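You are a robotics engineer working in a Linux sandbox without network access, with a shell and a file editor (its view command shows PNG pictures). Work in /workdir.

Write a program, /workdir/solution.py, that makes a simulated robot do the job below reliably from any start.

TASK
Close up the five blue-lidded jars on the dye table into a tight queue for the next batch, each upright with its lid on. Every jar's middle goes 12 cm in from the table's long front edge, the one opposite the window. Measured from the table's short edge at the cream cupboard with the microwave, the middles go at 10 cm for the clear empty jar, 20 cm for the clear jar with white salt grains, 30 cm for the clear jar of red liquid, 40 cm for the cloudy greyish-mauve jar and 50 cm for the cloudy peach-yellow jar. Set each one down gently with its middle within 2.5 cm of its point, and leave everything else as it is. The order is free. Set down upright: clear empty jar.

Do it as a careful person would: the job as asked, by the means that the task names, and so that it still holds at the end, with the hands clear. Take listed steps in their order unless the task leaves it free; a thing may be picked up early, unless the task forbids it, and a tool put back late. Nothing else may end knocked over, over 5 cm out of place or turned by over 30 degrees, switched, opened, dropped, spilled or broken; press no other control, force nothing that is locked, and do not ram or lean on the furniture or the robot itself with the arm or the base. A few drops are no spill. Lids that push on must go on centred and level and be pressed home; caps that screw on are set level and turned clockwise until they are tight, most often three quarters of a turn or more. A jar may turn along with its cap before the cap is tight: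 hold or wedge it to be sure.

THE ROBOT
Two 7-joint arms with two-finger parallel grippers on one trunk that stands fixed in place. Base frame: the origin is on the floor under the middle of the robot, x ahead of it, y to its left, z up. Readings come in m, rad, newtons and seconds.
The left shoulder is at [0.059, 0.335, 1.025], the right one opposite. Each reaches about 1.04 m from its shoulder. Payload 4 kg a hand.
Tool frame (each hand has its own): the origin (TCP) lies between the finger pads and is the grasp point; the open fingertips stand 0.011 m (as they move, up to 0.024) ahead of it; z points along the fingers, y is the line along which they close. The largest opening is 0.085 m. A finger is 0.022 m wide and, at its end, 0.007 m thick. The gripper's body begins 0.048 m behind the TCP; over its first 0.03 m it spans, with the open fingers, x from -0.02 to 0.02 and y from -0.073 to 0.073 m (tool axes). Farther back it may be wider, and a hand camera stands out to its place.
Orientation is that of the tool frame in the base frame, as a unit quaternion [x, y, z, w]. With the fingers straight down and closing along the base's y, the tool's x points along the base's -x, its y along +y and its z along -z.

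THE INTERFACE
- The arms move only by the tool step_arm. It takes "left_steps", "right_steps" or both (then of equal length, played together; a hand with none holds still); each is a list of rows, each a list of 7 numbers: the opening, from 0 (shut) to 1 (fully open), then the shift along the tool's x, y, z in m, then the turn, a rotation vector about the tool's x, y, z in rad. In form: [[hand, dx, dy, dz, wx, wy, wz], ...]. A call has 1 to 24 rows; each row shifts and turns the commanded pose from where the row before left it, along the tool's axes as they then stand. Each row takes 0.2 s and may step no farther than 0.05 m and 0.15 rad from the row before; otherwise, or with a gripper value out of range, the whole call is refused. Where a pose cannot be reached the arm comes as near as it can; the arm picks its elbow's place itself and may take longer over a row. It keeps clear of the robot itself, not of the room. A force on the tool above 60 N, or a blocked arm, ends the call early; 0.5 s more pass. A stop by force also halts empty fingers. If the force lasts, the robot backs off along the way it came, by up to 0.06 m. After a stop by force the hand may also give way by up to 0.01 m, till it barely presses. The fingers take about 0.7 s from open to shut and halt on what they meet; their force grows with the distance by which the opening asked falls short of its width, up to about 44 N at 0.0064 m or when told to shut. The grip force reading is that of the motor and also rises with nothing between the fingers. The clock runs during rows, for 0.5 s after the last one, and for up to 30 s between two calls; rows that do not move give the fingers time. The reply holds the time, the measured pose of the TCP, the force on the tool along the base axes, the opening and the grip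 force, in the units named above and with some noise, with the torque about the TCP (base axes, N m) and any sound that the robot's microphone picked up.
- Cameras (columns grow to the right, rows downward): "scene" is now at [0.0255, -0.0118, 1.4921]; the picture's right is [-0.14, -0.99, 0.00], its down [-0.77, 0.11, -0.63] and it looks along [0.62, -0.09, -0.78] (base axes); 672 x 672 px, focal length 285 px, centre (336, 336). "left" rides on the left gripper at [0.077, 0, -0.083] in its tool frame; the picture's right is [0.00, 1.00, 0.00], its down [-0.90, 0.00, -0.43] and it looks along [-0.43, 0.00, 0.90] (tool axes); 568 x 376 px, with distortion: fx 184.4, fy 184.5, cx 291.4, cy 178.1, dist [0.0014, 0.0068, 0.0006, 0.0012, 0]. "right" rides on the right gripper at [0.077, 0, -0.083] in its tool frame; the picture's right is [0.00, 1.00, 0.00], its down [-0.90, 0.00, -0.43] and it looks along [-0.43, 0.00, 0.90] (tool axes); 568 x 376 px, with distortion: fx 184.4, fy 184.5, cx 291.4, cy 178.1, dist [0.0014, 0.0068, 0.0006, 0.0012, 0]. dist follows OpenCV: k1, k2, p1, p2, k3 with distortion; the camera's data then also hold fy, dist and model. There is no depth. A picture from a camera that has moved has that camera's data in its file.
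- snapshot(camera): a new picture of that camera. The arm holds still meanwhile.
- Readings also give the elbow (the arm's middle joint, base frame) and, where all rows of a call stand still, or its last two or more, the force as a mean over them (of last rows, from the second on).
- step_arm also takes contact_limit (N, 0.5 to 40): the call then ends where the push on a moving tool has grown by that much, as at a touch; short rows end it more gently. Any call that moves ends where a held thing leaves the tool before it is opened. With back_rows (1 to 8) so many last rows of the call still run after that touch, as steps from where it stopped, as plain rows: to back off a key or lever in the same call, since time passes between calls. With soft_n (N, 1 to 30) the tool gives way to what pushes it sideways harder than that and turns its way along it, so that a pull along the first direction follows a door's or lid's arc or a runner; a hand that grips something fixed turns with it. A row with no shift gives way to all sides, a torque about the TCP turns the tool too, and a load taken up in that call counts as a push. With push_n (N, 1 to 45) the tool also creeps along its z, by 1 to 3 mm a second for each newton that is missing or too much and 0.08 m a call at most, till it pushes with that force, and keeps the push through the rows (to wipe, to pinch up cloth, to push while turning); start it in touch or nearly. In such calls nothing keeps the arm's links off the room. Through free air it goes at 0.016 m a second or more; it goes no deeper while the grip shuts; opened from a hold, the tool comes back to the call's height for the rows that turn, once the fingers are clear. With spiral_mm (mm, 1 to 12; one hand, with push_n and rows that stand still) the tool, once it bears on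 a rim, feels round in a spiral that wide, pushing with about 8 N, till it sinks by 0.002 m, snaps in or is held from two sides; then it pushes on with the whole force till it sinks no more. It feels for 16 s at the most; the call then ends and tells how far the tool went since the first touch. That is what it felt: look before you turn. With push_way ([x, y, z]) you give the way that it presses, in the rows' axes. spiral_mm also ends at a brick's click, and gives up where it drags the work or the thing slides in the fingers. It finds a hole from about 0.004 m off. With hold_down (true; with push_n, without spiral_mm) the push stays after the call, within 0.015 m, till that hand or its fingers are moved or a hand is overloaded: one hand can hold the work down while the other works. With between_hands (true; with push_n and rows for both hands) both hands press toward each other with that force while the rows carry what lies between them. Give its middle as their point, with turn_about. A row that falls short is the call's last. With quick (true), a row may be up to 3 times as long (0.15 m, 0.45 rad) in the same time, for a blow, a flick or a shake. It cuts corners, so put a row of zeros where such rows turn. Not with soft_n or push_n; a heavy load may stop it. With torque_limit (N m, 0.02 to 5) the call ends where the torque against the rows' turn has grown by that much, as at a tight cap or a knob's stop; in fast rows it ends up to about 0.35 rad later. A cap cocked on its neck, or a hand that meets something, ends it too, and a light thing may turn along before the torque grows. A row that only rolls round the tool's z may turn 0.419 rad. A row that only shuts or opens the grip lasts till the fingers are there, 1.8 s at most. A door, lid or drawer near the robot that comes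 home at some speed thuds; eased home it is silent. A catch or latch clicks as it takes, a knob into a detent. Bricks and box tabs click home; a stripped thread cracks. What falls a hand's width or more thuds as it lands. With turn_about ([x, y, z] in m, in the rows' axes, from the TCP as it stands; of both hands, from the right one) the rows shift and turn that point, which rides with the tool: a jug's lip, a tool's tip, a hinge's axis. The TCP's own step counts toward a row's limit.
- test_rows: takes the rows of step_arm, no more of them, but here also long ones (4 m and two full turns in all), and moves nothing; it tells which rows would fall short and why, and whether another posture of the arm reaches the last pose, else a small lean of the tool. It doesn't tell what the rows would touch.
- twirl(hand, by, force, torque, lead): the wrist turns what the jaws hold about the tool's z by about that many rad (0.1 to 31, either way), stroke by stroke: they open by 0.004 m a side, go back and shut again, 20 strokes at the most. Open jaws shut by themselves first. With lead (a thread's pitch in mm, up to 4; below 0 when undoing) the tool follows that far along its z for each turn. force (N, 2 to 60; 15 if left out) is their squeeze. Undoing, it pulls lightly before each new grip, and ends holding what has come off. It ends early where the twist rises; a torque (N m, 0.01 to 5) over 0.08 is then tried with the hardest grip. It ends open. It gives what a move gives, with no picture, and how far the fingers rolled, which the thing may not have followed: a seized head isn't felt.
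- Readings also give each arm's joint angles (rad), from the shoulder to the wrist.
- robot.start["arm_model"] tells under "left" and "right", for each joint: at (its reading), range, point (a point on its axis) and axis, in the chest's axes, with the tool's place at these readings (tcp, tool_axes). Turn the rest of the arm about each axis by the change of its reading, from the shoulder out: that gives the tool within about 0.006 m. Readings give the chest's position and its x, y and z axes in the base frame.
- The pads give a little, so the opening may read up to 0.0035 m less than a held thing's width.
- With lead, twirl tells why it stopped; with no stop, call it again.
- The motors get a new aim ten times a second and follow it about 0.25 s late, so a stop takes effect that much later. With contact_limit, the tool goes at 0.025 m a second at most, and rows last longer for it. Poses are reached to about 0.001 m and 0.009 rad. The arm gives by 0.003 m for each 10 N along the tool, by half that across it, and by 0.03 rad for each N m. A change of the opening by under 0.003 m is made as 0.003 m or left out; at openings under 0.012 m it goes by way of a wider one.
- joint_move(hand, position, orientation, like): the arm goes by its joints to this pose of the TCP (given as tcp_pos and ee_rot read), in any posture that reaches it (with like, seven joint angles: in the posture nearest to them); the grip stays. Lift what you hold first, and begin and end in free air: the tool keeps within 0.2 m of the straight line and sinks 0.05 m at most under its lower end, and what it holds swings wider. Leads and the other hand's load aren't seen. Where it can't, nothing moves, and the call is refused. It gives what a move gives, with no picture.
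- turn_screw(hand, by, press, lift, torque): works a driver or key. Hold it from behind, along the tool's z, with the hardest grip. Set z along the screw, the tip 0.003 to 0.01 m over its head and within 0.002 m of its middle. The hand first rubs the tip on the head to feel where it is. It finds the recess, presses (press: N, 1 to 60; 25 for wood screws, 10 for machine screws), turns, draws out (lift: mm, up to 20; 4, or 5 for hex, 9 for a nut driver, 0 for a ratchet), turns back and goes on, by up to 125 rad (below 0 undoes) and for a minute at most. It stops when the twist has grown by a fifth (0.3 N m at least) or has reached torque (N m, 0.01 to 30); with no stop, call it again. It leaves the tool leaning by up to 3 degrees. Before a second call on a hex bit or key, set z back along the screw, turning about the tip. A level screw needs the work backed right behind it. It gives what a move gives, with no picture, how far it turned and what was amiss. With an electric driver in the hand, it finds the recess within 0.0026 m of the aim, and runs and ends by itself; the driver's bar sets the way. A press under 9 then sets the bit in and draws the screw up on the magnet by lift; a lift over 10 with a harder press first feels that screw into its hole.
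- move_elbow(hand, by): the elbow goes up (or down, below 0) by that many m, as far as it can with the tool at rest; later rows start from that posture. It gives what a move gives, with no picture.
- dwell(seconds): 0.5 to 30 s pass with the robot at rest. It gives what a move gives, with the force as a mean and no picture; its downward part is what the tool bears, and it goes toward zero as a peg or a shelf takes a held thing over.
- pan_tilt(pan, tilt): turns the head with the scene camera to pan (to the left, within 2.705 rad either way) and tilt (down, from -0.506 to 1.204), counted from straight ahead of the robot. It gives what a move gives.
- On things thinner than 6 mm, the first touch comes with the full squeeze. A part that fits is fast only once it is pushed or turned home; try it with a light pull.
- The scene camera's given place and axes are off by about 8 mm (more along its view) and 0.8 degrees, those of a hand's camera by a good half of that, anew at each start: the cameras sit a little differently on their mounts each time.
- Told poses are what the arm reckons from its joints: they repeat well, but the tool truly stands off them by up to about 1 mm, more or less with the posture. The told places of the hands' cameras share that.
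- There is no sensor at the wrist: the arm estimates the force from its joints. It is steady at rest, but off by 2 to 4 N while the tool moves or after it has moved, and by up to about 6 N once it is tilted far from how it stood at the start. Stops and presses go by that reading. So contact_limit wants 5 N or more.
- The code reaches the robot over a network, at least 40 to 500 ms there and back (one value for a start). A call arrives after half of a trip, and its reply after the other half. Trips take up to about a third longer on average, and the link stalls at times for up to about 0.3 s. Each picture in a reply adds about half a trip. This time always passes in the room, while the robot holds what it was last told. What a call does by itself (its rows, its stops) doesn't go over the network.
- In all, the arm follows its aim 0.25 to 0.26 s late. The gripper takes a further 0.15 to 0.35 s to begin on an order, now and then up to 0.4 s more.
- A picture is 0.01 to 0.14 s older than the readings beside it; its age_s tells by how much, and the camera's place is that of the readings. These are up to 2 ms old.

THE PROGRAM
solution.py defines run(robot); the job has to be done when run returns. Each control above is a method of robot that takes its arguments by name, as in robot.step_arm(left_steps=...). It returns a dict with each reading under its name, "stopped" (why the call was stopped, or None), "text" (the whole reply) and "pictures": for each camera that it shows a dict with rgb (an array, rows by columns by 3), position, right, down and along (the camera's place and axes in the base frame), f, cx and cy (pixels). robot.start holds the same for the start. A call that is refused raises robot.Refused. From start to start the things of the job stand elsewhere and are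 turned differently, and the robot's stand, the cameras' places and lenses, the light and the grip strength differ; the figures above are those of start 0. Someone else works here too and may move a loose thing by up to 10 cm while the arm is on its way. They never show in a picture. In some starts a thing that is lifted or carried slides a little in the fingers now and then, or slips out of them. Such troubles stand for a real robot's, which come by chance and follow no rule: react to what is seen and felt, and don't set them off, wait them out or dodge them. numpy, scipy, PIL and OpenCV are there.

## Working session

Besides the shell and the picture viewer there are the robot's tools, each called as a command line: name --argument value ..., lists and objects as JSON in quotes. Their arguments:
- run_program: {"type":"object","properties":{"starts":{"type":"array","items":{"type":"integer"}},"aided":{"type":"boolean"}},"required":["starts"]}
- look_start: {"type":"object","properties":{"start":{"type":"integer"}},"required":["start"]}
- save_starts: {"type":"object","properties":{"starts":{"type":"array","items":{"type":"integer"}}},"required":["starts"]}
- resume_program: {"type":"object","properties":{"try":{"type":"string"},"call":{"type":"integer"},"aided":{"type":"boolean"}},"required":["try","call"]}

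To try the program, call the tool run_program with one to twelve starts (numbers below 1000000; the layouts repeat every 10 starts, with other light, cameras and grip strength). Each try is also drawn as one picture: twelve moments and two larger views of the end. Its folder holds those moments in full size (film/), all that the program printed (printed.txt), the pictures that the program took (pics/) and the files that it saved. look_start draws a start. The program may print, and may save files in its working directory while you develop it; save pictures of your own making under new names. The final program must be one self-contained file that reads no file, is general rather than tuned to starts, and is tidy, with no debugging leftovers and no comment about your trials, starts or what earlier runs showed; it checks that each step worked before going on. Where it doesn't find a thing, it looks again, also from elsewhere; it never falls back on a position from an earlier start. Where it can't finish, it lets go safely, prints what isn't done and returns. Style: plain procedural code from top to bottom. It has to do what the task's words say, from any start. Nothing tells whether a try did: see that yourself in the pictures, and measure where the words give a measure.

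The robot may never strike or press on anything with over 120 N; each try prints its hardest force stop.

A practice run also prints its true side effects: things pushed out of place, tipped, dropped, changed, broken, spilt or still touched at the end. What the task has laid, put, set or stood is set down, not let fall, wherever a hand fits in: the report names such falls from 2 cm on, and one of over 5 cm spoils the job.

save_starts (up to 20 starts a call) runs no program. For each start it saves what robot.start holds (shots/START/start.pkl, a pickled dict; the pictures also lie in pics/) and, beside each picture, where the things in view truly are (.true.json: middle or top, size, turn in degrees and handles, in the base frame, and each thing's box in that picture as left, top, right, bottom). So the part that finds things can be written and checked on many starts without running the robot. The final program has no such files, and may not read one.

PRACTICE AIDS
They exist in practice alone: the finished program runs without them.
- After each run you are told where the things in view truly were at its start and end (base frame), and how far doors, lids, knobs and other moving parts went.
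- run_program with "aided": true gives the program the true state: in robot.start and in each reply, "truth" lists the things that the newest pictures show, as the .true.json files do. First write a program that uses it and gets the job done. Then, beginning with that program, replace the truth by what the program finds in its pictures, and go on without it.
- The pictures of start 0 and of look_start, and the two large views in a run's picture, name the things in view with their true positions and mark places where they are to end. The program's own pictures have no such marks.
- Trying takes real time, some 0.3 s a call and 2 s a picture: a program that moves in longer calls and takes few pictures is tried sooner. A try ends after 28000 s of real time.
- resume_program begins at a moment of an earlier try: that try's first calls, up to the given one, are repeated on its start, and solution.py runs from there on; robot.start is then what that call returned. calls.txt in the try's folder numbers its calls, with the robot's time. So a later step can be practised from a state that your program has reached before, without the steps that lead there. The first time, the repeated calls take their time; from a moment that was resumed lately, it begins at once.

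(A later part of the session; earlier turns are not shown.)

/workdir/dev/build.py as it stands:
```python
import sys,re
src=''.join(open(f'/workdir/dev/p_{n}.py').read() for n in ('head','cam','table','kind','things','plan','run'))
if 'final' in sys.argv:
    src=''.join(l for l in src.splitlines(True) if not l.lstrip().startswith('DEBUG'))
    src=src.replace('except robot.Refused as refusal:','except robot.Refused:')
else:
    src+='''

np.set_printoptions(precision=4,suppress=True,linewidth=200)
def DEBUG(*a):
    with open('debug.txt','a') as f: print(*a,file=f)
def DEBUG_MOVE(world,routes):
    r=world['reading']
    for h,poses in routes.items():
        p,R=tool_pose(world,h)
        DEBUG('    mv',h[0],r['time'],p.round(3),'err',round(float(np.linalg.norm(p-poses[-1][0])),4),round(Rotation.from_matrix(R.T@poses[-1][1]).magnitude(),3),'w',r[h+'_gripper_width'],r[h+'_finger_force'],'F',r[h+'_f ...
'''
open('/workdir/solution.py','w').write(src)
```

run_program --starts '[333336,40404,50505,60608,70701,80802,90903,10109]'

```text
start 333336: the program ran to its end; ended at 386 s after 253 calls; force stops 0; side effects: none; picture: runs/017_start333336/film.png
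truly, at the start (base frame, m): empty dye jar middle [0.801, 0.28, 0.846], turned 148.0 degrees; dyeing area top [0.91, -0.14, 0.8], turned -90.0 degrees; salt jar middle [0.836, -0.145, 0.846], turned 70.0 degrees; washed scarlet jar middle [0.794, 0.071, 0.846], turned 80.0 degrees; fuchsia dye jar middle [0.676, -0.184, 0.846], turned 48.0 degrees; lemon yellow dye jar middle [0.651, -0.339, 0.846], turned -90.0 degrees; jar lid middle [0.676, -0.184, 0.888], turned 48.0 degrees; jar lid middle [0.651, -0.339, 0.888], turned -90.0 degrees; jar lid middle [0.801, 0.28, 0.888], turned 148.0 degrees; jar lid middle [0.794, 0.071, 0.888], turned 80.0 degrees; nozzle cap middle [0.802, -0.267, 0.982], turned -90.0 degrees; yellow dye bottle middle [0.802, -0.267, 0.885], turned -90.0 degrees; jar lid middle [0.836, -0.145, 0.888], turned 70.0 degrees
truly, at the end (base frame, m): empty dye jar middle [0.662, 0.278, 0.846], turned 148.0 degrees; dyeing area top [0.91, -0.14, 0.8], turned -90.0 degrees; salt jar middle [0.655, 0.177, 0.846], turned 144.0 degrees; washed scarlet jar middle [0.662, 0.078, 0.846], turned 80.0 degrees; fuchsia dye jar middle [0.663, -0.021, 0.846], turned 64.0 degrees; lemon yellow dye jar middle [0.663, -0.121, 0.846], turned -29.0 degrees; round dye tub middle [0.696, -0.501, 0.846], turned -80.0 degrees; pink cloth bundle middle [0.696, -0.502, 0.834]; jar lid middle [0.662, 0.278, 0.888], turned 148.0 degrees
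All five jars stand in the queue.

start 40404: the program ran to its end; ended at 337 s after 287 calls; force stops 0; side effects: none; picture: runs/017_start40404/film.png
truly, at the start (base frame, m): empty dye jar middle [0.782, 0.305, 0.846], turned -43.0 degrees; dyeing area top [0.91, -0.14, 0.8], turned -90.0 degrees; salt jar middle [0.809, -0.051, 0.846], turned 7.0 degrees; washed scarlet jar middle [0.797, 0.104, 0.846], turned -147.0 degrees; fuchsia dye jar middle [0.708, -0.109, 0.846], turned -2.0 degrees; lemon yellow dye jar middle [0.669, -0.241, 0.846], turned -177.0 degrees; jar lid middle [0.669, -0.241, 0.888], turned -177.0 degrees; jar lid middle [0.708, -0.109, 0.888], turned -2.0 degrees; yellow dye bottle middle [0.802, -0.267, 0.885], turned -90.0 degrees; jar lid middle [0.809, -0.051, 0.888], turned 7.0 degrees; nozzle cap middle [0.806, -0.337, 0.982], turned -90.0 degrees; fuchsia dye bottle middle [0.806, -0.337, 0.885], turned -90.0 degrees; turquoise dye bottle middle [0.86, -0.295, 0.885], turned -90.0 degrees; jar lid middle [0.797, 0.104, 0.888], turned -147.0 degrees; round dye tub middle [0.696, -0.501, 0.846], turned -80.0 degrees; pink cloth bundle middle [0.696, -0.502, 0.834]
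truly, at the end (base frame, m): empty dye jar middle [0.661, 0.281, 0.846], turned -43.0 degrees; dyeing area top [0.91, -0.14, 0.8], turned -90.0 degrees; salt jar middle [0.66, 0.181, 0.846], turned 97.0 degrees; washed scarlet jar middle [0.658, 0.079, 0.846], turned -116.0 degrees; fuchsia dye jar middle [0.66, -0.019, 0.846], turned 42.0 degrees; lemon yellow dye jar middle [0.659, -0.12, 0.846], turned -178.0 degrees; round dye tub middle [0.696, -0.501, 0.846], turned -80.0 degrees; pink cloth bundle middle [0.696, -0.502, 0.834]; jar lid middle [0.661, 0.281, 0.888], turned -43.0 degrees
All five jars stand in the queue.

start 50505: the program ran to its end; ended at 344 s after 287 calls; force stops 0; side effects: none; picture: runs/017_start50505/film.png
truly, at the start (base frame, m): empty dye jar middle [0.847, 0.217, 0.846], turned 135.0 degrees; dyeing area top [0.91, -0.14, 0.8], turned -90.0 degrees; salt jar middle [0.883, -0.123, 0.846], turned -78.0 degrees; washed scarlet jar middle [0.856, 0.06, 0.846], turned -169.0 degrees; fuchsia dye jar middle [0.717, -0.161, 0.846], turned 100.0 degrees; lemon yellow dye jar middle [0.706, -0.281, 0.846], turned -129.0 degrees; jar lid middle [0.717, -0.161, 0.888], turned 100.0 degrees; jar lid middle [0.706, -0.281, 0.888], turned -129.0 degrees; jar lid middle [0.847, 0.217, 0.888], turned 135.0 degrees; nozzle cap middle [0.802, -0.267, 0.982], turned -90.0 degrees; jar lid middle [0.856, 0.06, 0.888], turned -169.0 degrees; nozzle cap middle [0.806, -0.337, 0.982], turned -90.0 degrees; yellow dye bottle middle [0.802, -0.267, 0.885], turned -90.0 degrees
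truly, at the end (base frame, m): empty dye jar middle [0.66, 0.278, 0.846], turned 135.0 degrees; dyeing area top [0.91, -0.14, 0.8], turned -90.0 degrees; salt jar middle [0.657, 0.178, 0.846], turned -48.0 degrees; washed scarlet jar middle [0.657, 0.078, 0.846], turned -168.0 degrees; fuchsia dye jar middle [0.659, -0.021, 0.846], turned 85.0 degrees; lemon yellow dye jar middle [0.661, -0.12, 0.846], turned -129.0 degrees; round dye tub middle [0.696, -0.501, 0.846], turned -80.0 degrees; pink cloth bundle middle [0.696, -0.502, 0.834]; jar lid middle [0.66, 0.278, 0.888], turned 135.0 degrees
All five jars stand in the queue.

start 60608: the program ran to its end; ended at 373 s after 255 calls; force stops 0; side effects: none; picture: runs/017_start60608/film.png
truly, at the start (base frame, m): empty dye jar middle [0.831, 0.232, 0.846], turned -133.0 degrees; dyeing area top [0.91, -0.19, 0.8], turned -90.0 degrees; salt jar middle [0.827, -0.157, 0.846], turned 103.0 degrees; washed scarlet jar middle [0.8, 0.056, 0.846], turned -90.0 degrees; fuchsia dye jar middle [0.686, -0.21, 0.846], turned 46.0 degrees; lemon yellow dye jar middle [0.663, -0.389, 0.846], turned -178.0 degrees; jar lid middle [0.686, -0.21, 0.888], turned 46.0 degrees; jar lid middle [0.663, -0.389, 0.888], turned -178.0 degrees; jar lid middle [0.831, 0.232, 0.888], turned -133.0 degrees; jar lid middle [0.8, 0.056, 0.888], turned -90.0 degrees; nozzle cap middle [0.802, -0.317, 0.982], turned -90.0 degrees; nozzle cap middle [0.806, -0.387, 0.982], turned -90.0 degrees
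truly, at the end (base frame, m): empty dye jar middle [0.662, 0.231, 0.846], turned -132.0 degrees; dyeing area top [0.91, -0.19, 0.8], turned -90.0 degrees; salt jar middle [0.661, 0.131, 0.846], turned 179.0 degrees; washed scarlet jar middle [0.661, 0.032, 0.846], turned -103.0 degrees; fuchsia dye jar middle [0.661, -0.07, 0.846], turned 48.0 degrees; lemon yellow dye jar middle [0.661, -0.168, 0.846], turned -116.0 degrees; round dye tub middle [0.696, -0.551, 0.846], turned -80.0 degrees; pink cloth bundle middle [0.696, -0.552, 0.834]; red nozzle tip middle [0.806, -0.387, 1.003], turned -90.0 degrees; nozzle cap middle [0.806, -0.387, 0.982], turned -90.0 degrees
All five jars stand in the queue.

start 70701: the program ran to its end; ended at 388 s after 314 calls; force stops 0; side effects: none; picture: runs/017_start70701/film.png
truly, at the start (base frame, m): empty dye jar middle [0.784, 0.185, 0.846], turned -9.0 degrees; dyeing area top [0.86, -0.19, 0.8], turned -90.0 degrees; salt jar middle [0.77, -0.223, 0.846], turned -90.0 degrees; washed scarlet jar middle [0.759, -0.074, 0.846], turned 141.0 degrees; fuchsia dye jar middle [0.641, -0.293, 0.846], turned 93.0 degrees; lemon yellow dye jar middle [0.601, -0.413, 0.846], turned -90.0 degrees; jar lid middle [0.641, -0.293, 0.888], turned 93.0 degrees; jar lid middle [0.601, -0.413, 0.888], turned -90.0 degrees; red nozzle tip middle [0.752, -0.317, 1.003], turned -90.0 degrees; nozzle cap middle [0.752, -0.317, 0.982], turned -90.0 degrees; red nozzle tip middle [0.756, -0.387, 1.003], turned -90.0 degrees; nozzle cap middle [0.756, -0.387, 0.982], turned -90.0 degrees; jar lid middle [0.77, -0.223, 0.888], turned -90.0 degrees; yellow dye bottle middle [0.752, -0.317, 0.885], turned -90.0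 degrees; jar lid middle [0.759, -0.074, 0.888], turned 141.0 degrees; red nozzle tip middle [0.81, -0.345, 1.003], turned -90.0 degrees
truly, at the end (base frame, m): empty dye jar middle [0.61, 0.228, 0.846], turned -9.0 degrees; dyeing area top [0.86, -0.19, 0.8], turned -90.0 degrees; salt jar middle [0.608, 0.125, 0.846], turned -18.0 degrees; washed scarlet jar middle [0.609, 0.027, 0.846], turned -177.0 degrees; fuchsia dye jar middle [0.612, -0.07, 0.846], turned 169.0 degrees; lemon yellow dye jar middle [0.611, -0.171, 0.846], turned -4.0 degrees; round dye tub middle [0.646, -0.551, 0.846], turned -80.0 degrees; pink cloth bundle middle [0.646, -0.552, 0.834]; red nozzle tip middle [0.756, -0.387, 1.003], turned -90.0 degrees; nozzle cap middle [0.756, -0.387, 0.982], turned -90.0 degrees; red nozzle tip middle [0.752, -0.317, 1.003], turned -90.0 degrees; nozzle cap middle [0.752, -0.317, 0.982], turned -90.0 degrees; jar lid middle [0.61, 0.228, 0.888], turned -9.0 degrees; fuchsia dye bottle middle [0.756, -0.387, 0.885], turned -90.0 degrees
The red jar has slid; gripping it anew.
All five jars stand in the queue.

start 80802: the program ran to its end; ended at 412 s after 259 calls; force stops 0; side effects: none; picture: runs/017_start80802/film.png
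truly, at the start (base frame, m): empty dye jar middle [0.807, 0.282, 0.846], turned -142.0 degrees; salt jar middle [0.82, -0.104, 0.846], turned -90.0 degrees; washed scarlet jar middle [0.816, 0.117, 0.846], turned -179.0 degrees; fuchsia dye jar middle [0.678, -0.136, 0.846], turned -16.0 degrees; lemon yellow dye jar middle [0.651, -0.295, 0.846], turned -90.0 degrees; jar lid middle [0.678, -0.136, 0.888], turned -16.0 degrees; jar lid middle [0.651, -0.295, 0.888], turned -90.0 degrees; nozzle cap middle [0.802, -0.217, 0.982], turned -90.0 degrees; yellow dye bottle middle [0.802, -0.217, 0.885], turned -90.0 degrees; fuchsia dye bottle middle [0.806, -0.286, 0.885], turned -90.0 degrees; jar lid middle [0.82, -0.104, 0.888], turned -90.0 degrees; nozzle cap middle [0.86, -0.245, 0.982], turned -90.0 degrees; round dye tub middle [0.696, -0.451, 0.846], turned -80.0 degrees; pink cloth bundle middle [0.696, -0.452, 0.834]; turquoise dye bottle middle [0.86, -0.245, 0.885], turned -90.0 degrees; jar lid middle [0.816, 0.117, 0.888], turned -179.0 degrees
truly, at the end (base frame, m): empty dye jar middle [0.659, 0.332, 0.846], turned -142.0 degrees; dyeing area top [0.91, -0.09, 0.8], turned -90.0 degrees; salt jar middle [0.657, 0.234, 0.846], turned 0.0 degrees; washed scarlet jar middle [0.656, 0.133, 0.846], turned 180.0 degrees; fuchsia dye jar middle [0.659, 0.033, 0.846], turned -1.0 degrees; lemon yellow dye jar middle [0.659, -0.066, 0.846], turned -31.0 degrees; jar lid middle [0.659, 0.332, 0.888], turned -142.0 degrees; round dye tub middle [0.696, -0.451, 0.846], turned -80.0 degrees; pink cloth bundle middle [0.696, -0.452, 0.834]
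All five jars stand in the queue.

start 90903: the program ran to its end; ended at 360 s after 289 calls; force stops 0; side effects: none; picture: runs/017_start90903/film.png
truly, at the start (base frame, m): empty dye jar middle [0.88, 0.317, 0.846], turned -90.0 degrees; dyeing area top [0.96, -0.14, 0.8], turned -90.0 degrees; salt jar middle [0.874, -0.061, 0.846], turned 169.0 degrees; washed scarlet jar middle [0.851, 0.217, 0.846], turned 104.0 degrees; fuchsia dye jar middle [0.752, -0.104, 0.846], turned 83.0 degrees; lemon yellow dye jar middle [0.755, -0.221, 0.846], turned 84.0 degrees; jar lid middle [0.752, -0.104, 0.888], turned 83.0 degrees; jar lid middle [0.755, -0.221, 0.888], turned 84.0 degrees
truly, at the end (base frame, m): empty dye jar middle [0.707, 0.279, 0.846], turned -90.0 degrees; dyeing area top [0.96, -0.14, 0.8], turned -90.0 degrees; salt jar middle [0.708, 0.179, 0.846], turned 152.0 degrees; washed scarlet jar middle [0.708, 0.08, 0.846], turned 105.0 degrees; fuchsia dye jar middle [0.709, -0.02, 0.846], turned 65.0 degrees; lemon yellow dye jar middle [0.708, -0.119, 0.846], turned 83.0 degrees; round dye tub middle [0.746, -0.501, 0.846], turned -80.0 degrees; pink cloth bundle middle [0.746, -0.502, 0.834]
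All five jars stand in the queue.

start 10109: the program ran to its end; ended at 288 s after 250 calls; force stops 0; side effects: none; picture: runs/017_start10109/film.png
truly, at the start (base frame, m): empty dye jar middle [0.809, 0.238, 0.846], turned -77.0 degrees; dyeing area top [0.91, -0.19, 0.8], turned -90.0 degrees; salt jar middle [0.839, -0.141, 0.846], turned -149.0 degrees; washed scarlet jar middle [0.803, 0.094, 0.846], turned -116.0 degrees; fuchsia dye jar middle [0.664, -0.17, 0.846], turned 164.0 degrees; lemon yellow dye jar middle [0.707, -0.336, 0.846], turned -78.0 degrees; jar lid middle [0.664, -0.17, 0.888], turned 164.0 degrees; jar lid middle [0.707, -0.336, 0.888], turned -78.0 degrees; jar lid middle [0.809, 0.238, 0.888], turned -77.0 degrees; yellow dye bottle middle [0.802, -0.317, 0.885], turned -90.0 degrees; jar lid middle [0.803, 0.094, 0.888], turned -116.0 degrees; jar lid middle [0.839, -0.141, 0.888], turned -149.0 degrees; fuchsia dye bottle middle [0.806, -0.387, 0.885], turned -90.0 degrees; turquoise dye bottle middle [0.86, -0.345, 0.885], turned -90.0 degrees; round dye tub middle [0.696, -0.551, 0.846], turned -80.0 degrees; pink cloth bundle middle [0.696, -0.552, 0.834]
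truly, at the end (base frame, m): empty dye jar middle [0.659, 0.229, 0.846], turned -77.0 degrees; dyeing area top [0.91, -0.19, 0.8], turned -90.0 degrees; salt jar middle [0.66, 0.128, 0.846], turned -73.0 degrees; washed scarlet jar middle [0.659, 0.031, 0.846], turned -146.0 degrees; fuchsia dye jar middle [0.657, -0.071, 0.846], turned 164.0 degrees; lemon yellow dye jar middle [0.66, -0.17, 0.846], turned -78.0 degrees; round dye tub middle [0.696, -0.551, 0.846], turned -80.0 degrees; pink cloth bundle middle [0.696, -0.552, 0.834]; red nozzle tip middle [0.806, -0.387, 1.003], turned -90.0 degrees; nozzle cap middle [0.806, -0.387, 0.982], turned -90.0 degrees
All five jars stand in the queue.
```

```bash
cd /workdir && grep -h "   lid " runs/017*/debug.txt | awk '{print $(NF-1)}' | sort -g | tail -8; grep -h "   lid " runs/017*/debug.txt | head -3; python3 dev/build.py final && wc solution.py && awk 'length>120' solution.py; grep -in "debug" solution.py; python3 -c "import solution; print('ok')"
```

```text
0.33
0.34
0.35
0.36
0.43
0.44
0.44
0.45
   lid right [ 0.708 -0.337] 0.06 60
   lid right [ 0.666 -0.169] 0.09 60
   lid right [ 0.842 -0.14 ] 0.1 60
 1060  6054 49588 solution.py
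ok
```

```bash
cd /workdir && sed -n 1,420p solution.py
```

```text
"""Close up five blue-lidded jars into a queue along the dye table's front edge.

The hand cameras survey the table (edges, jars, contents, other things). Each jar is then
taken from the side by its body, under the lid, carried just above the table and set down.
"""
import heapq
import itertools

import cv2
import numpy as np
from scipy import ndimage, sparse
from scipy.optimize import least_squares, linear_sum_assignment
from scipy.sparse.csgraph import dijkstra
from scipy.spatial import KDTree
from scipy.spatial.transform import Rotation

HANDS = ("left", "right")
QUEUE = {"empty": 0.10, "salt": 0.20, "red": 0.30, "mauve": 0.40, "peach": 0.50}
QUEUE_DEPTH = 0.12

JAR_HEIGHT = 0.095
FOOT_RADIUS = 0.027
NECK_RADIUS = 0.037
LID_RADIUS = 0.040
LID_HEIGHT = 0.014


# ---------------------------------------------------------------- cameras

# Where the hand's own fingers and palm stand in its camera's picture.
FINGERS_IN_PICTURE = np.array([
    (-10, 380), (-10, 335), (95, 250), (140, 240), (200, 188), (245, 188), (245, 245), (215, 288),
    (367, 288), (337, 245), (337, 188), (382, 188), (442, 240), (487, 250), (592, 335), (592, 380)])


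def balanced(rgb):
    """The picture with its colours balanced on the grey hand, the darker half of its lowest rows."""
    colours = cv2.blur(rgb[-76:], (5, 5)).reshape(-1, 3) + 5
    greys = colours[colours.max(1) <= np.median(colours.max(1))]
    return rgb * np.median(greys.mean(1, keepdims=True) / greys, 0)


def make_view(camera, picture):
    """A hand camera's picture with its lens, its place and how blue each pixel is."""
    rgb = balanced(picture["rgb"].astype(np.float32))
    clear = np.ones(rgb.shape[:2], np.uint8)
    cv2.fillPoly(clear, [FINGERS_IN_PICTURE], 0)
    smooth = cv2.GaussianBlur(rgb, (0, 0), 0.7)
    excess = smooth[..., 2] - smooth[..., :2].max(2)
    axes = np.column_stack([picture["right"], picture["down"], picture["along"]])
    return {
        "camera": camera, "rgb": rgb, "clear": clear.astype(np.float32),
        "excess": excess, "blue": excess / (smooth[..., 2] + 15),
        "position": np.array(picture["position"], float),
        "axes": Rotation.from_matrix(axes).as_matrix(),
        "focal": np.array([picture["f"], picture.get("fy", picture["f"])]),
        "centre": np.array([picture["cx"], picture["cy"]]),
        "dist": np.array(picture.get("dist", np.zeros(5)), float)}


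def remounted(view, mount):
    """The view with its camera shifted and turned on the mount, in the camera's own axes."""
    return dict(view, position=view["position"] + view["axes"] @ mount[:3],
                axes=view["axes"] @ Rotation.from_rotvec(mount[3:]).as_matrix())


def project(view, points):
    local = (np.asarray(points) - view["position"]) @ view["axes"]
    depth = np.maximum(local[..., 2], 1e-3)
    x, y = np.clip(local[..., 0] / depth, -3, 3), np.clip(local[..., 1] / depth, -3, 3)
    k1, k2, p1, p2, k3 = view["dist"]
    r2 = x * x + y * y
    radial = 1 + r2 * (k1 + r2 * (k2 + r2 * k3))
    bent = np.stack([x * radial + 2 * p1 * x * y + p2 * (r2 + 2 * x * x),
                     y * radial + 2 * p2 * x * y + p1 * (r2 + 2 * y * y)], -1)
    return bent * view["focal"] + view["centre"]


def sample(image, pixels):
    """Values of an image at a two-dimensional array of pixel positions; zero outside it."""
    return cv2.remap(image, pixels.astype(np.float32), None, cv2.INTER_LINEAR)


def level_grid(xs, ys, height):
    x, y = np.meshgrid(xs, ys, indexing="ij")
    return np.stack([x, y, np.full_like(x, height)], -1)


# ---------------------------------------------------------------- lids

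LID_BLUE = 0.30


def lid_rim(view, top, reach):
    """Edge points of the lid whose top's middle is near `top`, searched within `reach` pixels.

    Returns, for each: its offset from the top's middle, its pixel and the edge's normal.
    """
    angle = np.linspace(0, 2 * np.pi, 60, endpoint=False)
    outward = np.column_stack([np.cos(angle), np.sin(angle), np.zeros_like(angle)])
    offset = LID_RADIUS * outward
    facing = np.sum((view["position"] - top - offset) * outward, 1) > 0
    offset[facing, 2] = -LID_HEIGHT
    pixel = project(view, top + offset)
    tangent = project(view, top + offset + 1e-3 * np.cross([0, 0, 1], outward)) - pixel
    normal = tangent[:, ::-1] * [-1, 1] / (np.linalg.norm(tangent, axis=1, keepdims=True) + 1e-9)
    steps = np.arange(-reach - 3, reach + 3.1, 0.5)
    line = pixel[:, None] + steps[:, None] * normal[:, None]
    excess, blue = sample(view["excess"], line), sample(view["blue"], line)
    inside = sample(np.ones_like(view["clear"]), line) > 0.99
    fall = excess[:, 5:-7] - excess[:, 7:-5]
    fall *= (blue[:, :-12] > LID_BLUE) & (blue[:, 12:] < LID_BLUE) & inside[:, :-12] & inside[:, 12:]
    best = np.clip(fall.argmax(1), 2, fall.shape[1] - 3)[:, None] + np.arange(-2, 3)
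    weight = np.maximum(np.take_along_axis(fall, best, 1), 0) + 1e-6
    shift = (steps[6:-6][best] * weight).sum(1) / weight.sum(1)
    found = fall.max(1) > 6
    return offset[found], (pixel + shift[:, None] * normal)[found], normal[found]


def rim_misfit(view, top, rim):
    offset, pixel, normal = rim
    return np.sum((project(view, top + offset) - pixel) * normal, 1)


def fit_lid(view, top):
    """Fit a level lid to the picture. Returns its top's middle and its edge points, or None."""
    size = LID_RADIUS * view["focal"][0] / np.linalg.norm(top - view["position"])
    for reach in (0.35 * size, 0.15 * size, 2):
        rim = lid_rim(view, top, max(2, round(reach)))
        if len(rim[0]) < 20:
            return None
        top = least_squares(lambda p: rim_misfit(view, p, rim), top,
                            loss="cauchy", f_scale=max(0.7, 0.15 * reach), x_scale=0.001).x
    good = np.abs(rim_misfit(view, top, rim)) < 1 + 0.04 * size
    if good.sum() < 27:
        return None
    return top, tuple(part[good] for part in rim)


def fit_leaning_lid(view, top):
    """Fit a lid that need not be level. Returns its top's middle and its lean as a rotation, or None."""
    def levelled(p):
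        turn = Rotation.from_rotvec([p[3], p[4], 0]).inv()
        return dict(view, position=p[:3] + turn.apply(view["position"] - p[:3]), axes=turn.as_matrix() @ view["axes"])

    p = np.r_[top, 0.0, 0.0]
    for reach in (30, 12, 6, 2):
        rim = lid_rim(levelled(p), p[:3], reach)
        if len(rim[0]) < 30:
            return None
        p = least_squares(lambda q: np.r_[rim_misfit(levelled(q), q[:3], rim), 0.5 * reach * q[3:]], p,
                          loss="cauchy", f_scale=max(0.7, 0.15 * reach), x_scale=[0.001] * 3 + [0.02] * 2).x
    if np.sum(np.abs(rim_misfit(levelled(p), p[:3], rim)) < 2) < 30:
        return None
    return p[:3], np.r_[p[3:], 0]


def standing_lid(view, place, level):
    """The lid of a jar that stands near this place, or None.

    Its "scale" is its true distance over the distance that its size suggests.
    """
    lid = fit_lid(view, np.r_[place, level])
    drop = view["position"][2] - level
    if lid is None or abs(lid[0][2] - level) > 0.015 + 0.06 * drop:
        return None
    ray = lid[0] - view["position"]
    scale = -drop / ray[2]
    return {"top": view["position"] + scale * ray, "rim": lid[1], "scale": scale}


def find_lids(view, level):
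    """All lids in the picture whose tops lie at about this height."""
    step = 0.003
    x, y = view["position"][:2]
    xs, ys = np.arange(x - 0.4, x + 0.6, step), np.arange(y - 0.6, y + 0.6, step)
    grid = level_grid(xs, ys, level - LID_HEIGHT / 2)
    blue = sample(view["blue"], project(view, grid)) > LID_BLUE
    blue &= np.linalg.norm(grid - view["position"], axis=2) < 4 * (view["position"][2] - level)
    room = cv2.distanceTransform(blue.astype(np.uint8), cv2.DIST_L2, 5) * step
    lids = []
    while room.max() > 0.55 * LID_RADIUS:
        peak = grid[np.unravel_index(room.argmax(), room.shape)]
        room[np.linalg.norm(grid - peak, axis=2) < 1.3 * LID_RADIUS] = 0
        lid = standing_lid(view, peak[:2], level)
        if lid and all(np.linalg.norm(lid["top"] - other["top"]) > 1.5 * LID_RADIUS for other in lids):
            lids.append(lid)
    return lids


def rough_lid_level(views):
    """Height of the lids, from the size of the whole blue discs in overhead pictures."""
    heights = []
    for view in views:
        blue = (view["blue"] > LID_BLUE).astype(np.uint8)
        for outline in cv2.findContours(blue, cv2.RETR_EXTERNAL, cv2.CHAIN_APPROX_NONE)[0]:
            if cv2.contourArea(outline) < 300:
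                continue
            middle, widths, _ = cv2.fitEllipse(outline)
            ray = view["axes"] @ np.r_[(middle - view["centre"]) / view["focal"], 1]
            guess = view["position"] + ray * 2 * LID_RADIUS * view["focal"][0] / (min(widths) + 1)
            lid = fit_lid(view, guess)
            if lid is not None and len(lid[1][0]) > 45:
                heights.append(lid[0][2])
    return np.median(heights) if heights else None


def group_sightings(views, level):
    """Sightings (index of the view, lid) grouped by lid, the most often seen first."""
    left = [(i, lid) for i, view in enumerate(views) for lid in find_lids(view, level)]
    groups = []
    while left:
        tops = np.array([lid["top"] for _, lid in left])
        near = np.linalg.norm(tops[:, None] - tops, axis=2) < 0.03
        members = near[near.sum(1).argmax()]
        groups.append([s for s, member in zip(left, members) if member])
        left = [s for s, member in zip(left, members) if not member]
    return [group for group in groups if len(group) >= 2]


def calibrate(views, groups, level):
    """Fit the lids' places, their height and both cameras' mounts to all sightings at once."""
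    def misfit(p):
        mounts = dict(zip(HANDS, p[:12].reshape(2, 6)))
        swell = dict(zip(HANDS, p[12:14]))
        moved = [remounted(view, mounts[view["camera"]]) for view in views]
        parts = [p[:12] / np.tile([0.004] * 3 + [0.008] * 3, 2), p[12:14] / 0.2]
        for group, place in zip(groups, p[15:].reshape(-1, 2)):
            for i, lid in group:
                error = rim_misfit(moved[i], np.r_[place, p[14]], lid["rim"])
                parts.append(error + swell[views[i]["camera"]])
        return np.concatenate(parts)

    places = [np.median([lid["top"][:2] for _, lid in group], 0) for group in groups]
    start = np.r_[np.zeros(14), level, np.ravel(places)]
    p = least_squares(misfit, start, loss="soft_l1", f_scale=0.7, x_scale="jac", max_nfev=30).x
    return dict(zip(HANDS, p[:12].reshape(2, 6))), p[14], p[15:].reshape(-1, 2)


# ---------------------------------------------------------------- the table

def mosaic(views, grid):
    """The median colour over all views at each point of a grid, lids left out; NaN if unseen."""
    layers = []
    for view in views:
        pixels = project(view, grid)
        seen = (sample(view["clear"], pixels) > 0.99) & (sample(view["blue"], pixels) < LID_BLUE)
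        layers.append(np.where(seen[..., None], sample(view["rgb"], pixels), np.nan))
    layers = np.sort(layers, axis=0)
    count = np.isfinite(layers).sum(0)
    return np.take_along_axis(layers, count[None] // 2, 0)[0]


def rise(profile):
    """How much a profile steps up at each place, both sharply and for good."""
    score = np.zeros(len(profile))
    for width in (3, 15):
        score += ndimage.correlate1d(profile, np.sign(np.arange(-width, width + 1)) / width) / 2
    return score


def find_table(views, height):
    """The front left corner and the axes (inward, leftward) of the table, or None.

    The table is told from the floor before it by its dye stains.
    """
    cell, rounded_rim = 0.002, 0.012
    xs, ys = np.arange(0.3, 0.95, cell), np.arange(-0.55, 0.65, cell)
    colour = np.log(mosaic(views, level_grid(xs, ys, height - rounded_rim)) + 10)
    hue = colour - colour.mean(2, keepdims=True)
    floor = np.nanmedian(hue[:45].reshape(-1, 3), 0)
    stain = np.clip((np.nan_to_num(np.linalg.norm(hue - floor, axis=2)) - 0.04) / 0.12, 0, 1)
    middle = np.array([xs.mean(), ys.mean()])
    offsets = level_grid(xs, ys, 0)[..., :2] - middle

    def squared(angle):
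        axes = np.array([[np.cos(angle), np.sin(angle)], [-np.sin(angle), np.cos(angle)]])
        return axes, sample(stain, ((offsets @ axes + middle - [xs[0], ys[0]]) / cell)[..., ::-1])

    angle = 0.0
    for span in (20, 2):
        angles = angle + np.radians(np.linspace(-span, span, 21))
        angle = angles[np.argmax([rise(squared(a)[1].mean(1)).max() for a in angles])]
    axes, square = squared(angle)
    front = rise(square.mean(1))
    row = front.argmax()
    side = -rise(square[row + 10:row + 85].mean(0))
    column = side.argmax()
    if front[row] < 0.2 or side[column] < 0.3:
        return None
    corner = middle + (offsets[row, column] + [rounded_rim / 2, rounded_rim / 6]) @ axes
    return {"corner": corner, "axes": axes, "height": height}


def on_table(table, inward, along):
    """The place so far in from the front edge and so far from the edge at the cupboard."""
    return table["corner"] + np.array([inward, -along]) @ table["axes"]


# ---------------------------------------------------------------- what is in the jars

# Red over green and green over blue, as logarithms, through the side of each jar.
TINTS = {"empty": (0.02, -0.12), "salt": (0.0, -0.12), "red": (0.32, -0.16),
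         "mauve": (0.10, -0.15), "peach": (0.17, 0.06)}
TINT_SPREAD = (0.04, 0.06)
GRAIN_OF_SALT = -4.95


def hidden(view, points, places, height):
    """Which points lie behind the hand, a lid or the body of a jar at one of these places."""
    pixels = project(view, points)[None]
    hide = (sample(view["clear"], pixels)[0] < 0.99) | (sample(view["blue"], pixels)[0] > LID_BLUE)
    for z in height + np.linspace(0.02, JAR_HEIGHT, 6):
        share = (z - points[:, 2:]) / (view["position"][2] - points[:, 2:])
        crossing = (points + share * (view["position"] - points))[:, :2]
        for place in places:
            hide |= np.linalg.norm(crossing - place, axis=1) < LID_RADIUS + 0.003
    return hide


def contents(views, place, others, height):
    """Tint and graininess at the bottom of the jar at `place`; NaN for what no view shows."""
    spots = level_grid(*[np.linspace(-0.02, 0.02, 21)] * 2, 0).reshape(-1, 3)
    spots = spots[np.linalg.norm(spots, axis=1) <= 0.02] + np.r_[place, height + 0.004]
    tints, grains = [], []
    for view in views:
        shown = ~hidden(view, spots, others, height)
        if shown.mean() < 0.5 or np.linalg.norm(spots[0] - view["position"]) > 0.62:
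            continue
        pixels = project(view, spots[shown])[None]
        tints.append(-np.diff(np.log(np.median(sample(view["rgb"], pixels)[0], 0) + 10)))
        smooth = np.log(cv2.GaussianBlur(view["rgb"], (0, 0), 0.8) + 10)
        label = (smooth[..., 0] > smooth[..., 2]) | (smooth[..., 0] > np.log(220))
        bare = sample(cv2.dilate(label.astype(np.float32), np.ones((5, 5))), pixels) == 0
        if bare.sum() > 0.15 * len(spots):
            bright = smooth.mean(2)
            detail = cv2.blur(np.abs(bright - cv2.medianBlur(bright, 5)), (3, 3))
            grains.append(np.log(np.percentile(sample(detail, pixels)[bare], 25) + 1e-4))
    tint = np.median(tints, 0) if tints else np.full(2, np.nan)
    return tint, np.median(grains) if grains else np.nan


def name_jars(views, places, height, known):
    """Give each place a kind. Returns the jars and the kinds that are in doubt.

    A jar that still stands where a known one stood keeps that one's kind.
    """
    kinds = list(QUEUE)
    cost = np.zeros((len(places), len(kinds)))
    for i, place in enumerate(places):
        tint, grain = contents(views, place, np.delete(places, i, 0), height)
        for k, kind in enumerate(kinds):
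            cost[i, k] = np.nan_to_num(np.linalg.norm((tint - TINTS[kind]) / TINT_SPREAD), nan=2)
            if kind == "salt":
                cost[i, k] -= np.nan_to_num(np.clip(3 * (grain - GRAIN_OF_SALT), -3, 3))
            if kind in known and np.linalg.norm(known[kind] - place) < 0.01:
                cost[i, k] -= 10
    rows, columns = linear_sum_assignment(cost)
    doubtful = []
    for i, k in zip(rows, columns):
        barred = cost.copy()
        barred[i, k] = 1e3
        if barred[linear_sum_assignment(barred)].sum() - cost[rows, columns].sum() < 1.5:
            doubtful.append(kinds[k])
    return {kinds[k]: places[i] for i, k in zip(rows, columns)}, doubtful


# ---------------------------------------------------------------- other things on the table

ROOM_ORIGIN = np.array([0.15, -0.95, 0.0])
ROOM_VOXEL = 0.005
ROOM_SHAPE = (210, 360, 70)


def agreement(views, images, xs, ys, z):
    """How well the views' edges coincide on the level plane at height z (0 to about 1)."""
    coarse = level_grid(xs.reshape(-1, 4).mean(1), ys.reshape(-1, 4).mean(1), z)
    total, squares, count = 0, 0, 0
    for view, image in zip(views, images):
        flat = sample(image, cv2.resize(project(view, coarse).astype(np.float32), None, fx=4, fy=4))
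        seen = cv2.erode((flat[..., 3] > 0.99).astype(np.float32), None)
        colour = np.ascontiguousarray(flat[..., :3])
        edges = np.dstack([cv2.Sobel(colour, -1, 1, 0), cv2.Sobel(colour, -1, 0, 1)])
        energy = np.einsum("ijk,ijk->ij", edges, edges)
        gain = seen / np.sqrt(cv2.GaussianBlur(energy * seen, (0, 0), 1.5) + 0.09)
        total, squares, count = total + edges * gain[..., None], squares + energy * gain ** 2, count + seen
    pairs = np.einsum("ijk,ijk->ij", total, total) - squares
    return cv2.GaussianBlur(pairs / np.maximum(count * (count - 1), 40), (0, 0), 1.2)


def standing_points(views, table):
    """Points on whatever stands above the table top, by stereo over all views."""
    cell = 0.0025
    xs = table["corner"][0] - 0.06 + cell * np.arange(256)
    ys = table["corner"][1] - 1.05 + cell * np.arange(512)
    zs = table["height"] + np.arange(-0.016, 0.245, 0.008)
    images = [np.dstack([np.log(cv2.GaussianBlur(view["rgb"], (0, 0), 0.8) + 10), view["clear"]])
              for view in views]
    volume = np.array([agreement(views, images, xs, ys, z) for z in zs])
    k, i, j = np.nonzero(volume > 0.3)
    points, score = np.column_stack([xs[i], ys[j], zs[k]]), volume[k, i, j]

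    # A real point is the best match along its line of sight in most of the views.
    wins, seen = np.zeros(len(score)), np.zeros(len(score))
    for view in views:
        column, row = np.round(project(view, points)).astype(int).T
        best = np.zeros_like(view["clear"])
        shown = (row >= 0) & (row < best.shape[0]) & (column >= 0) & (column < best.shape[1])
        shown[shown] = view["clear"][row[shown], column[shown]] > 0
        at = row[shown], column[shown]
        np.maximum.at(best, at, score[shown])
        wins[shown] += score[shown] > 0.8 * cv2.dilate(best, None)[at]
        seen += shown
    inward = (points[:, :2] - table["corner"]) @ table["axes"][0]
    points[:, 2] -= table["height"]
    return points[(score > 0.46) & (wins > 0.6 * seen) & (points[:, 2] > 0.035) & (inward > 0.045)]


def free_room(points, places):
    """Distance to the nearest thing that is not a jar, for each voxel over the table."""
```

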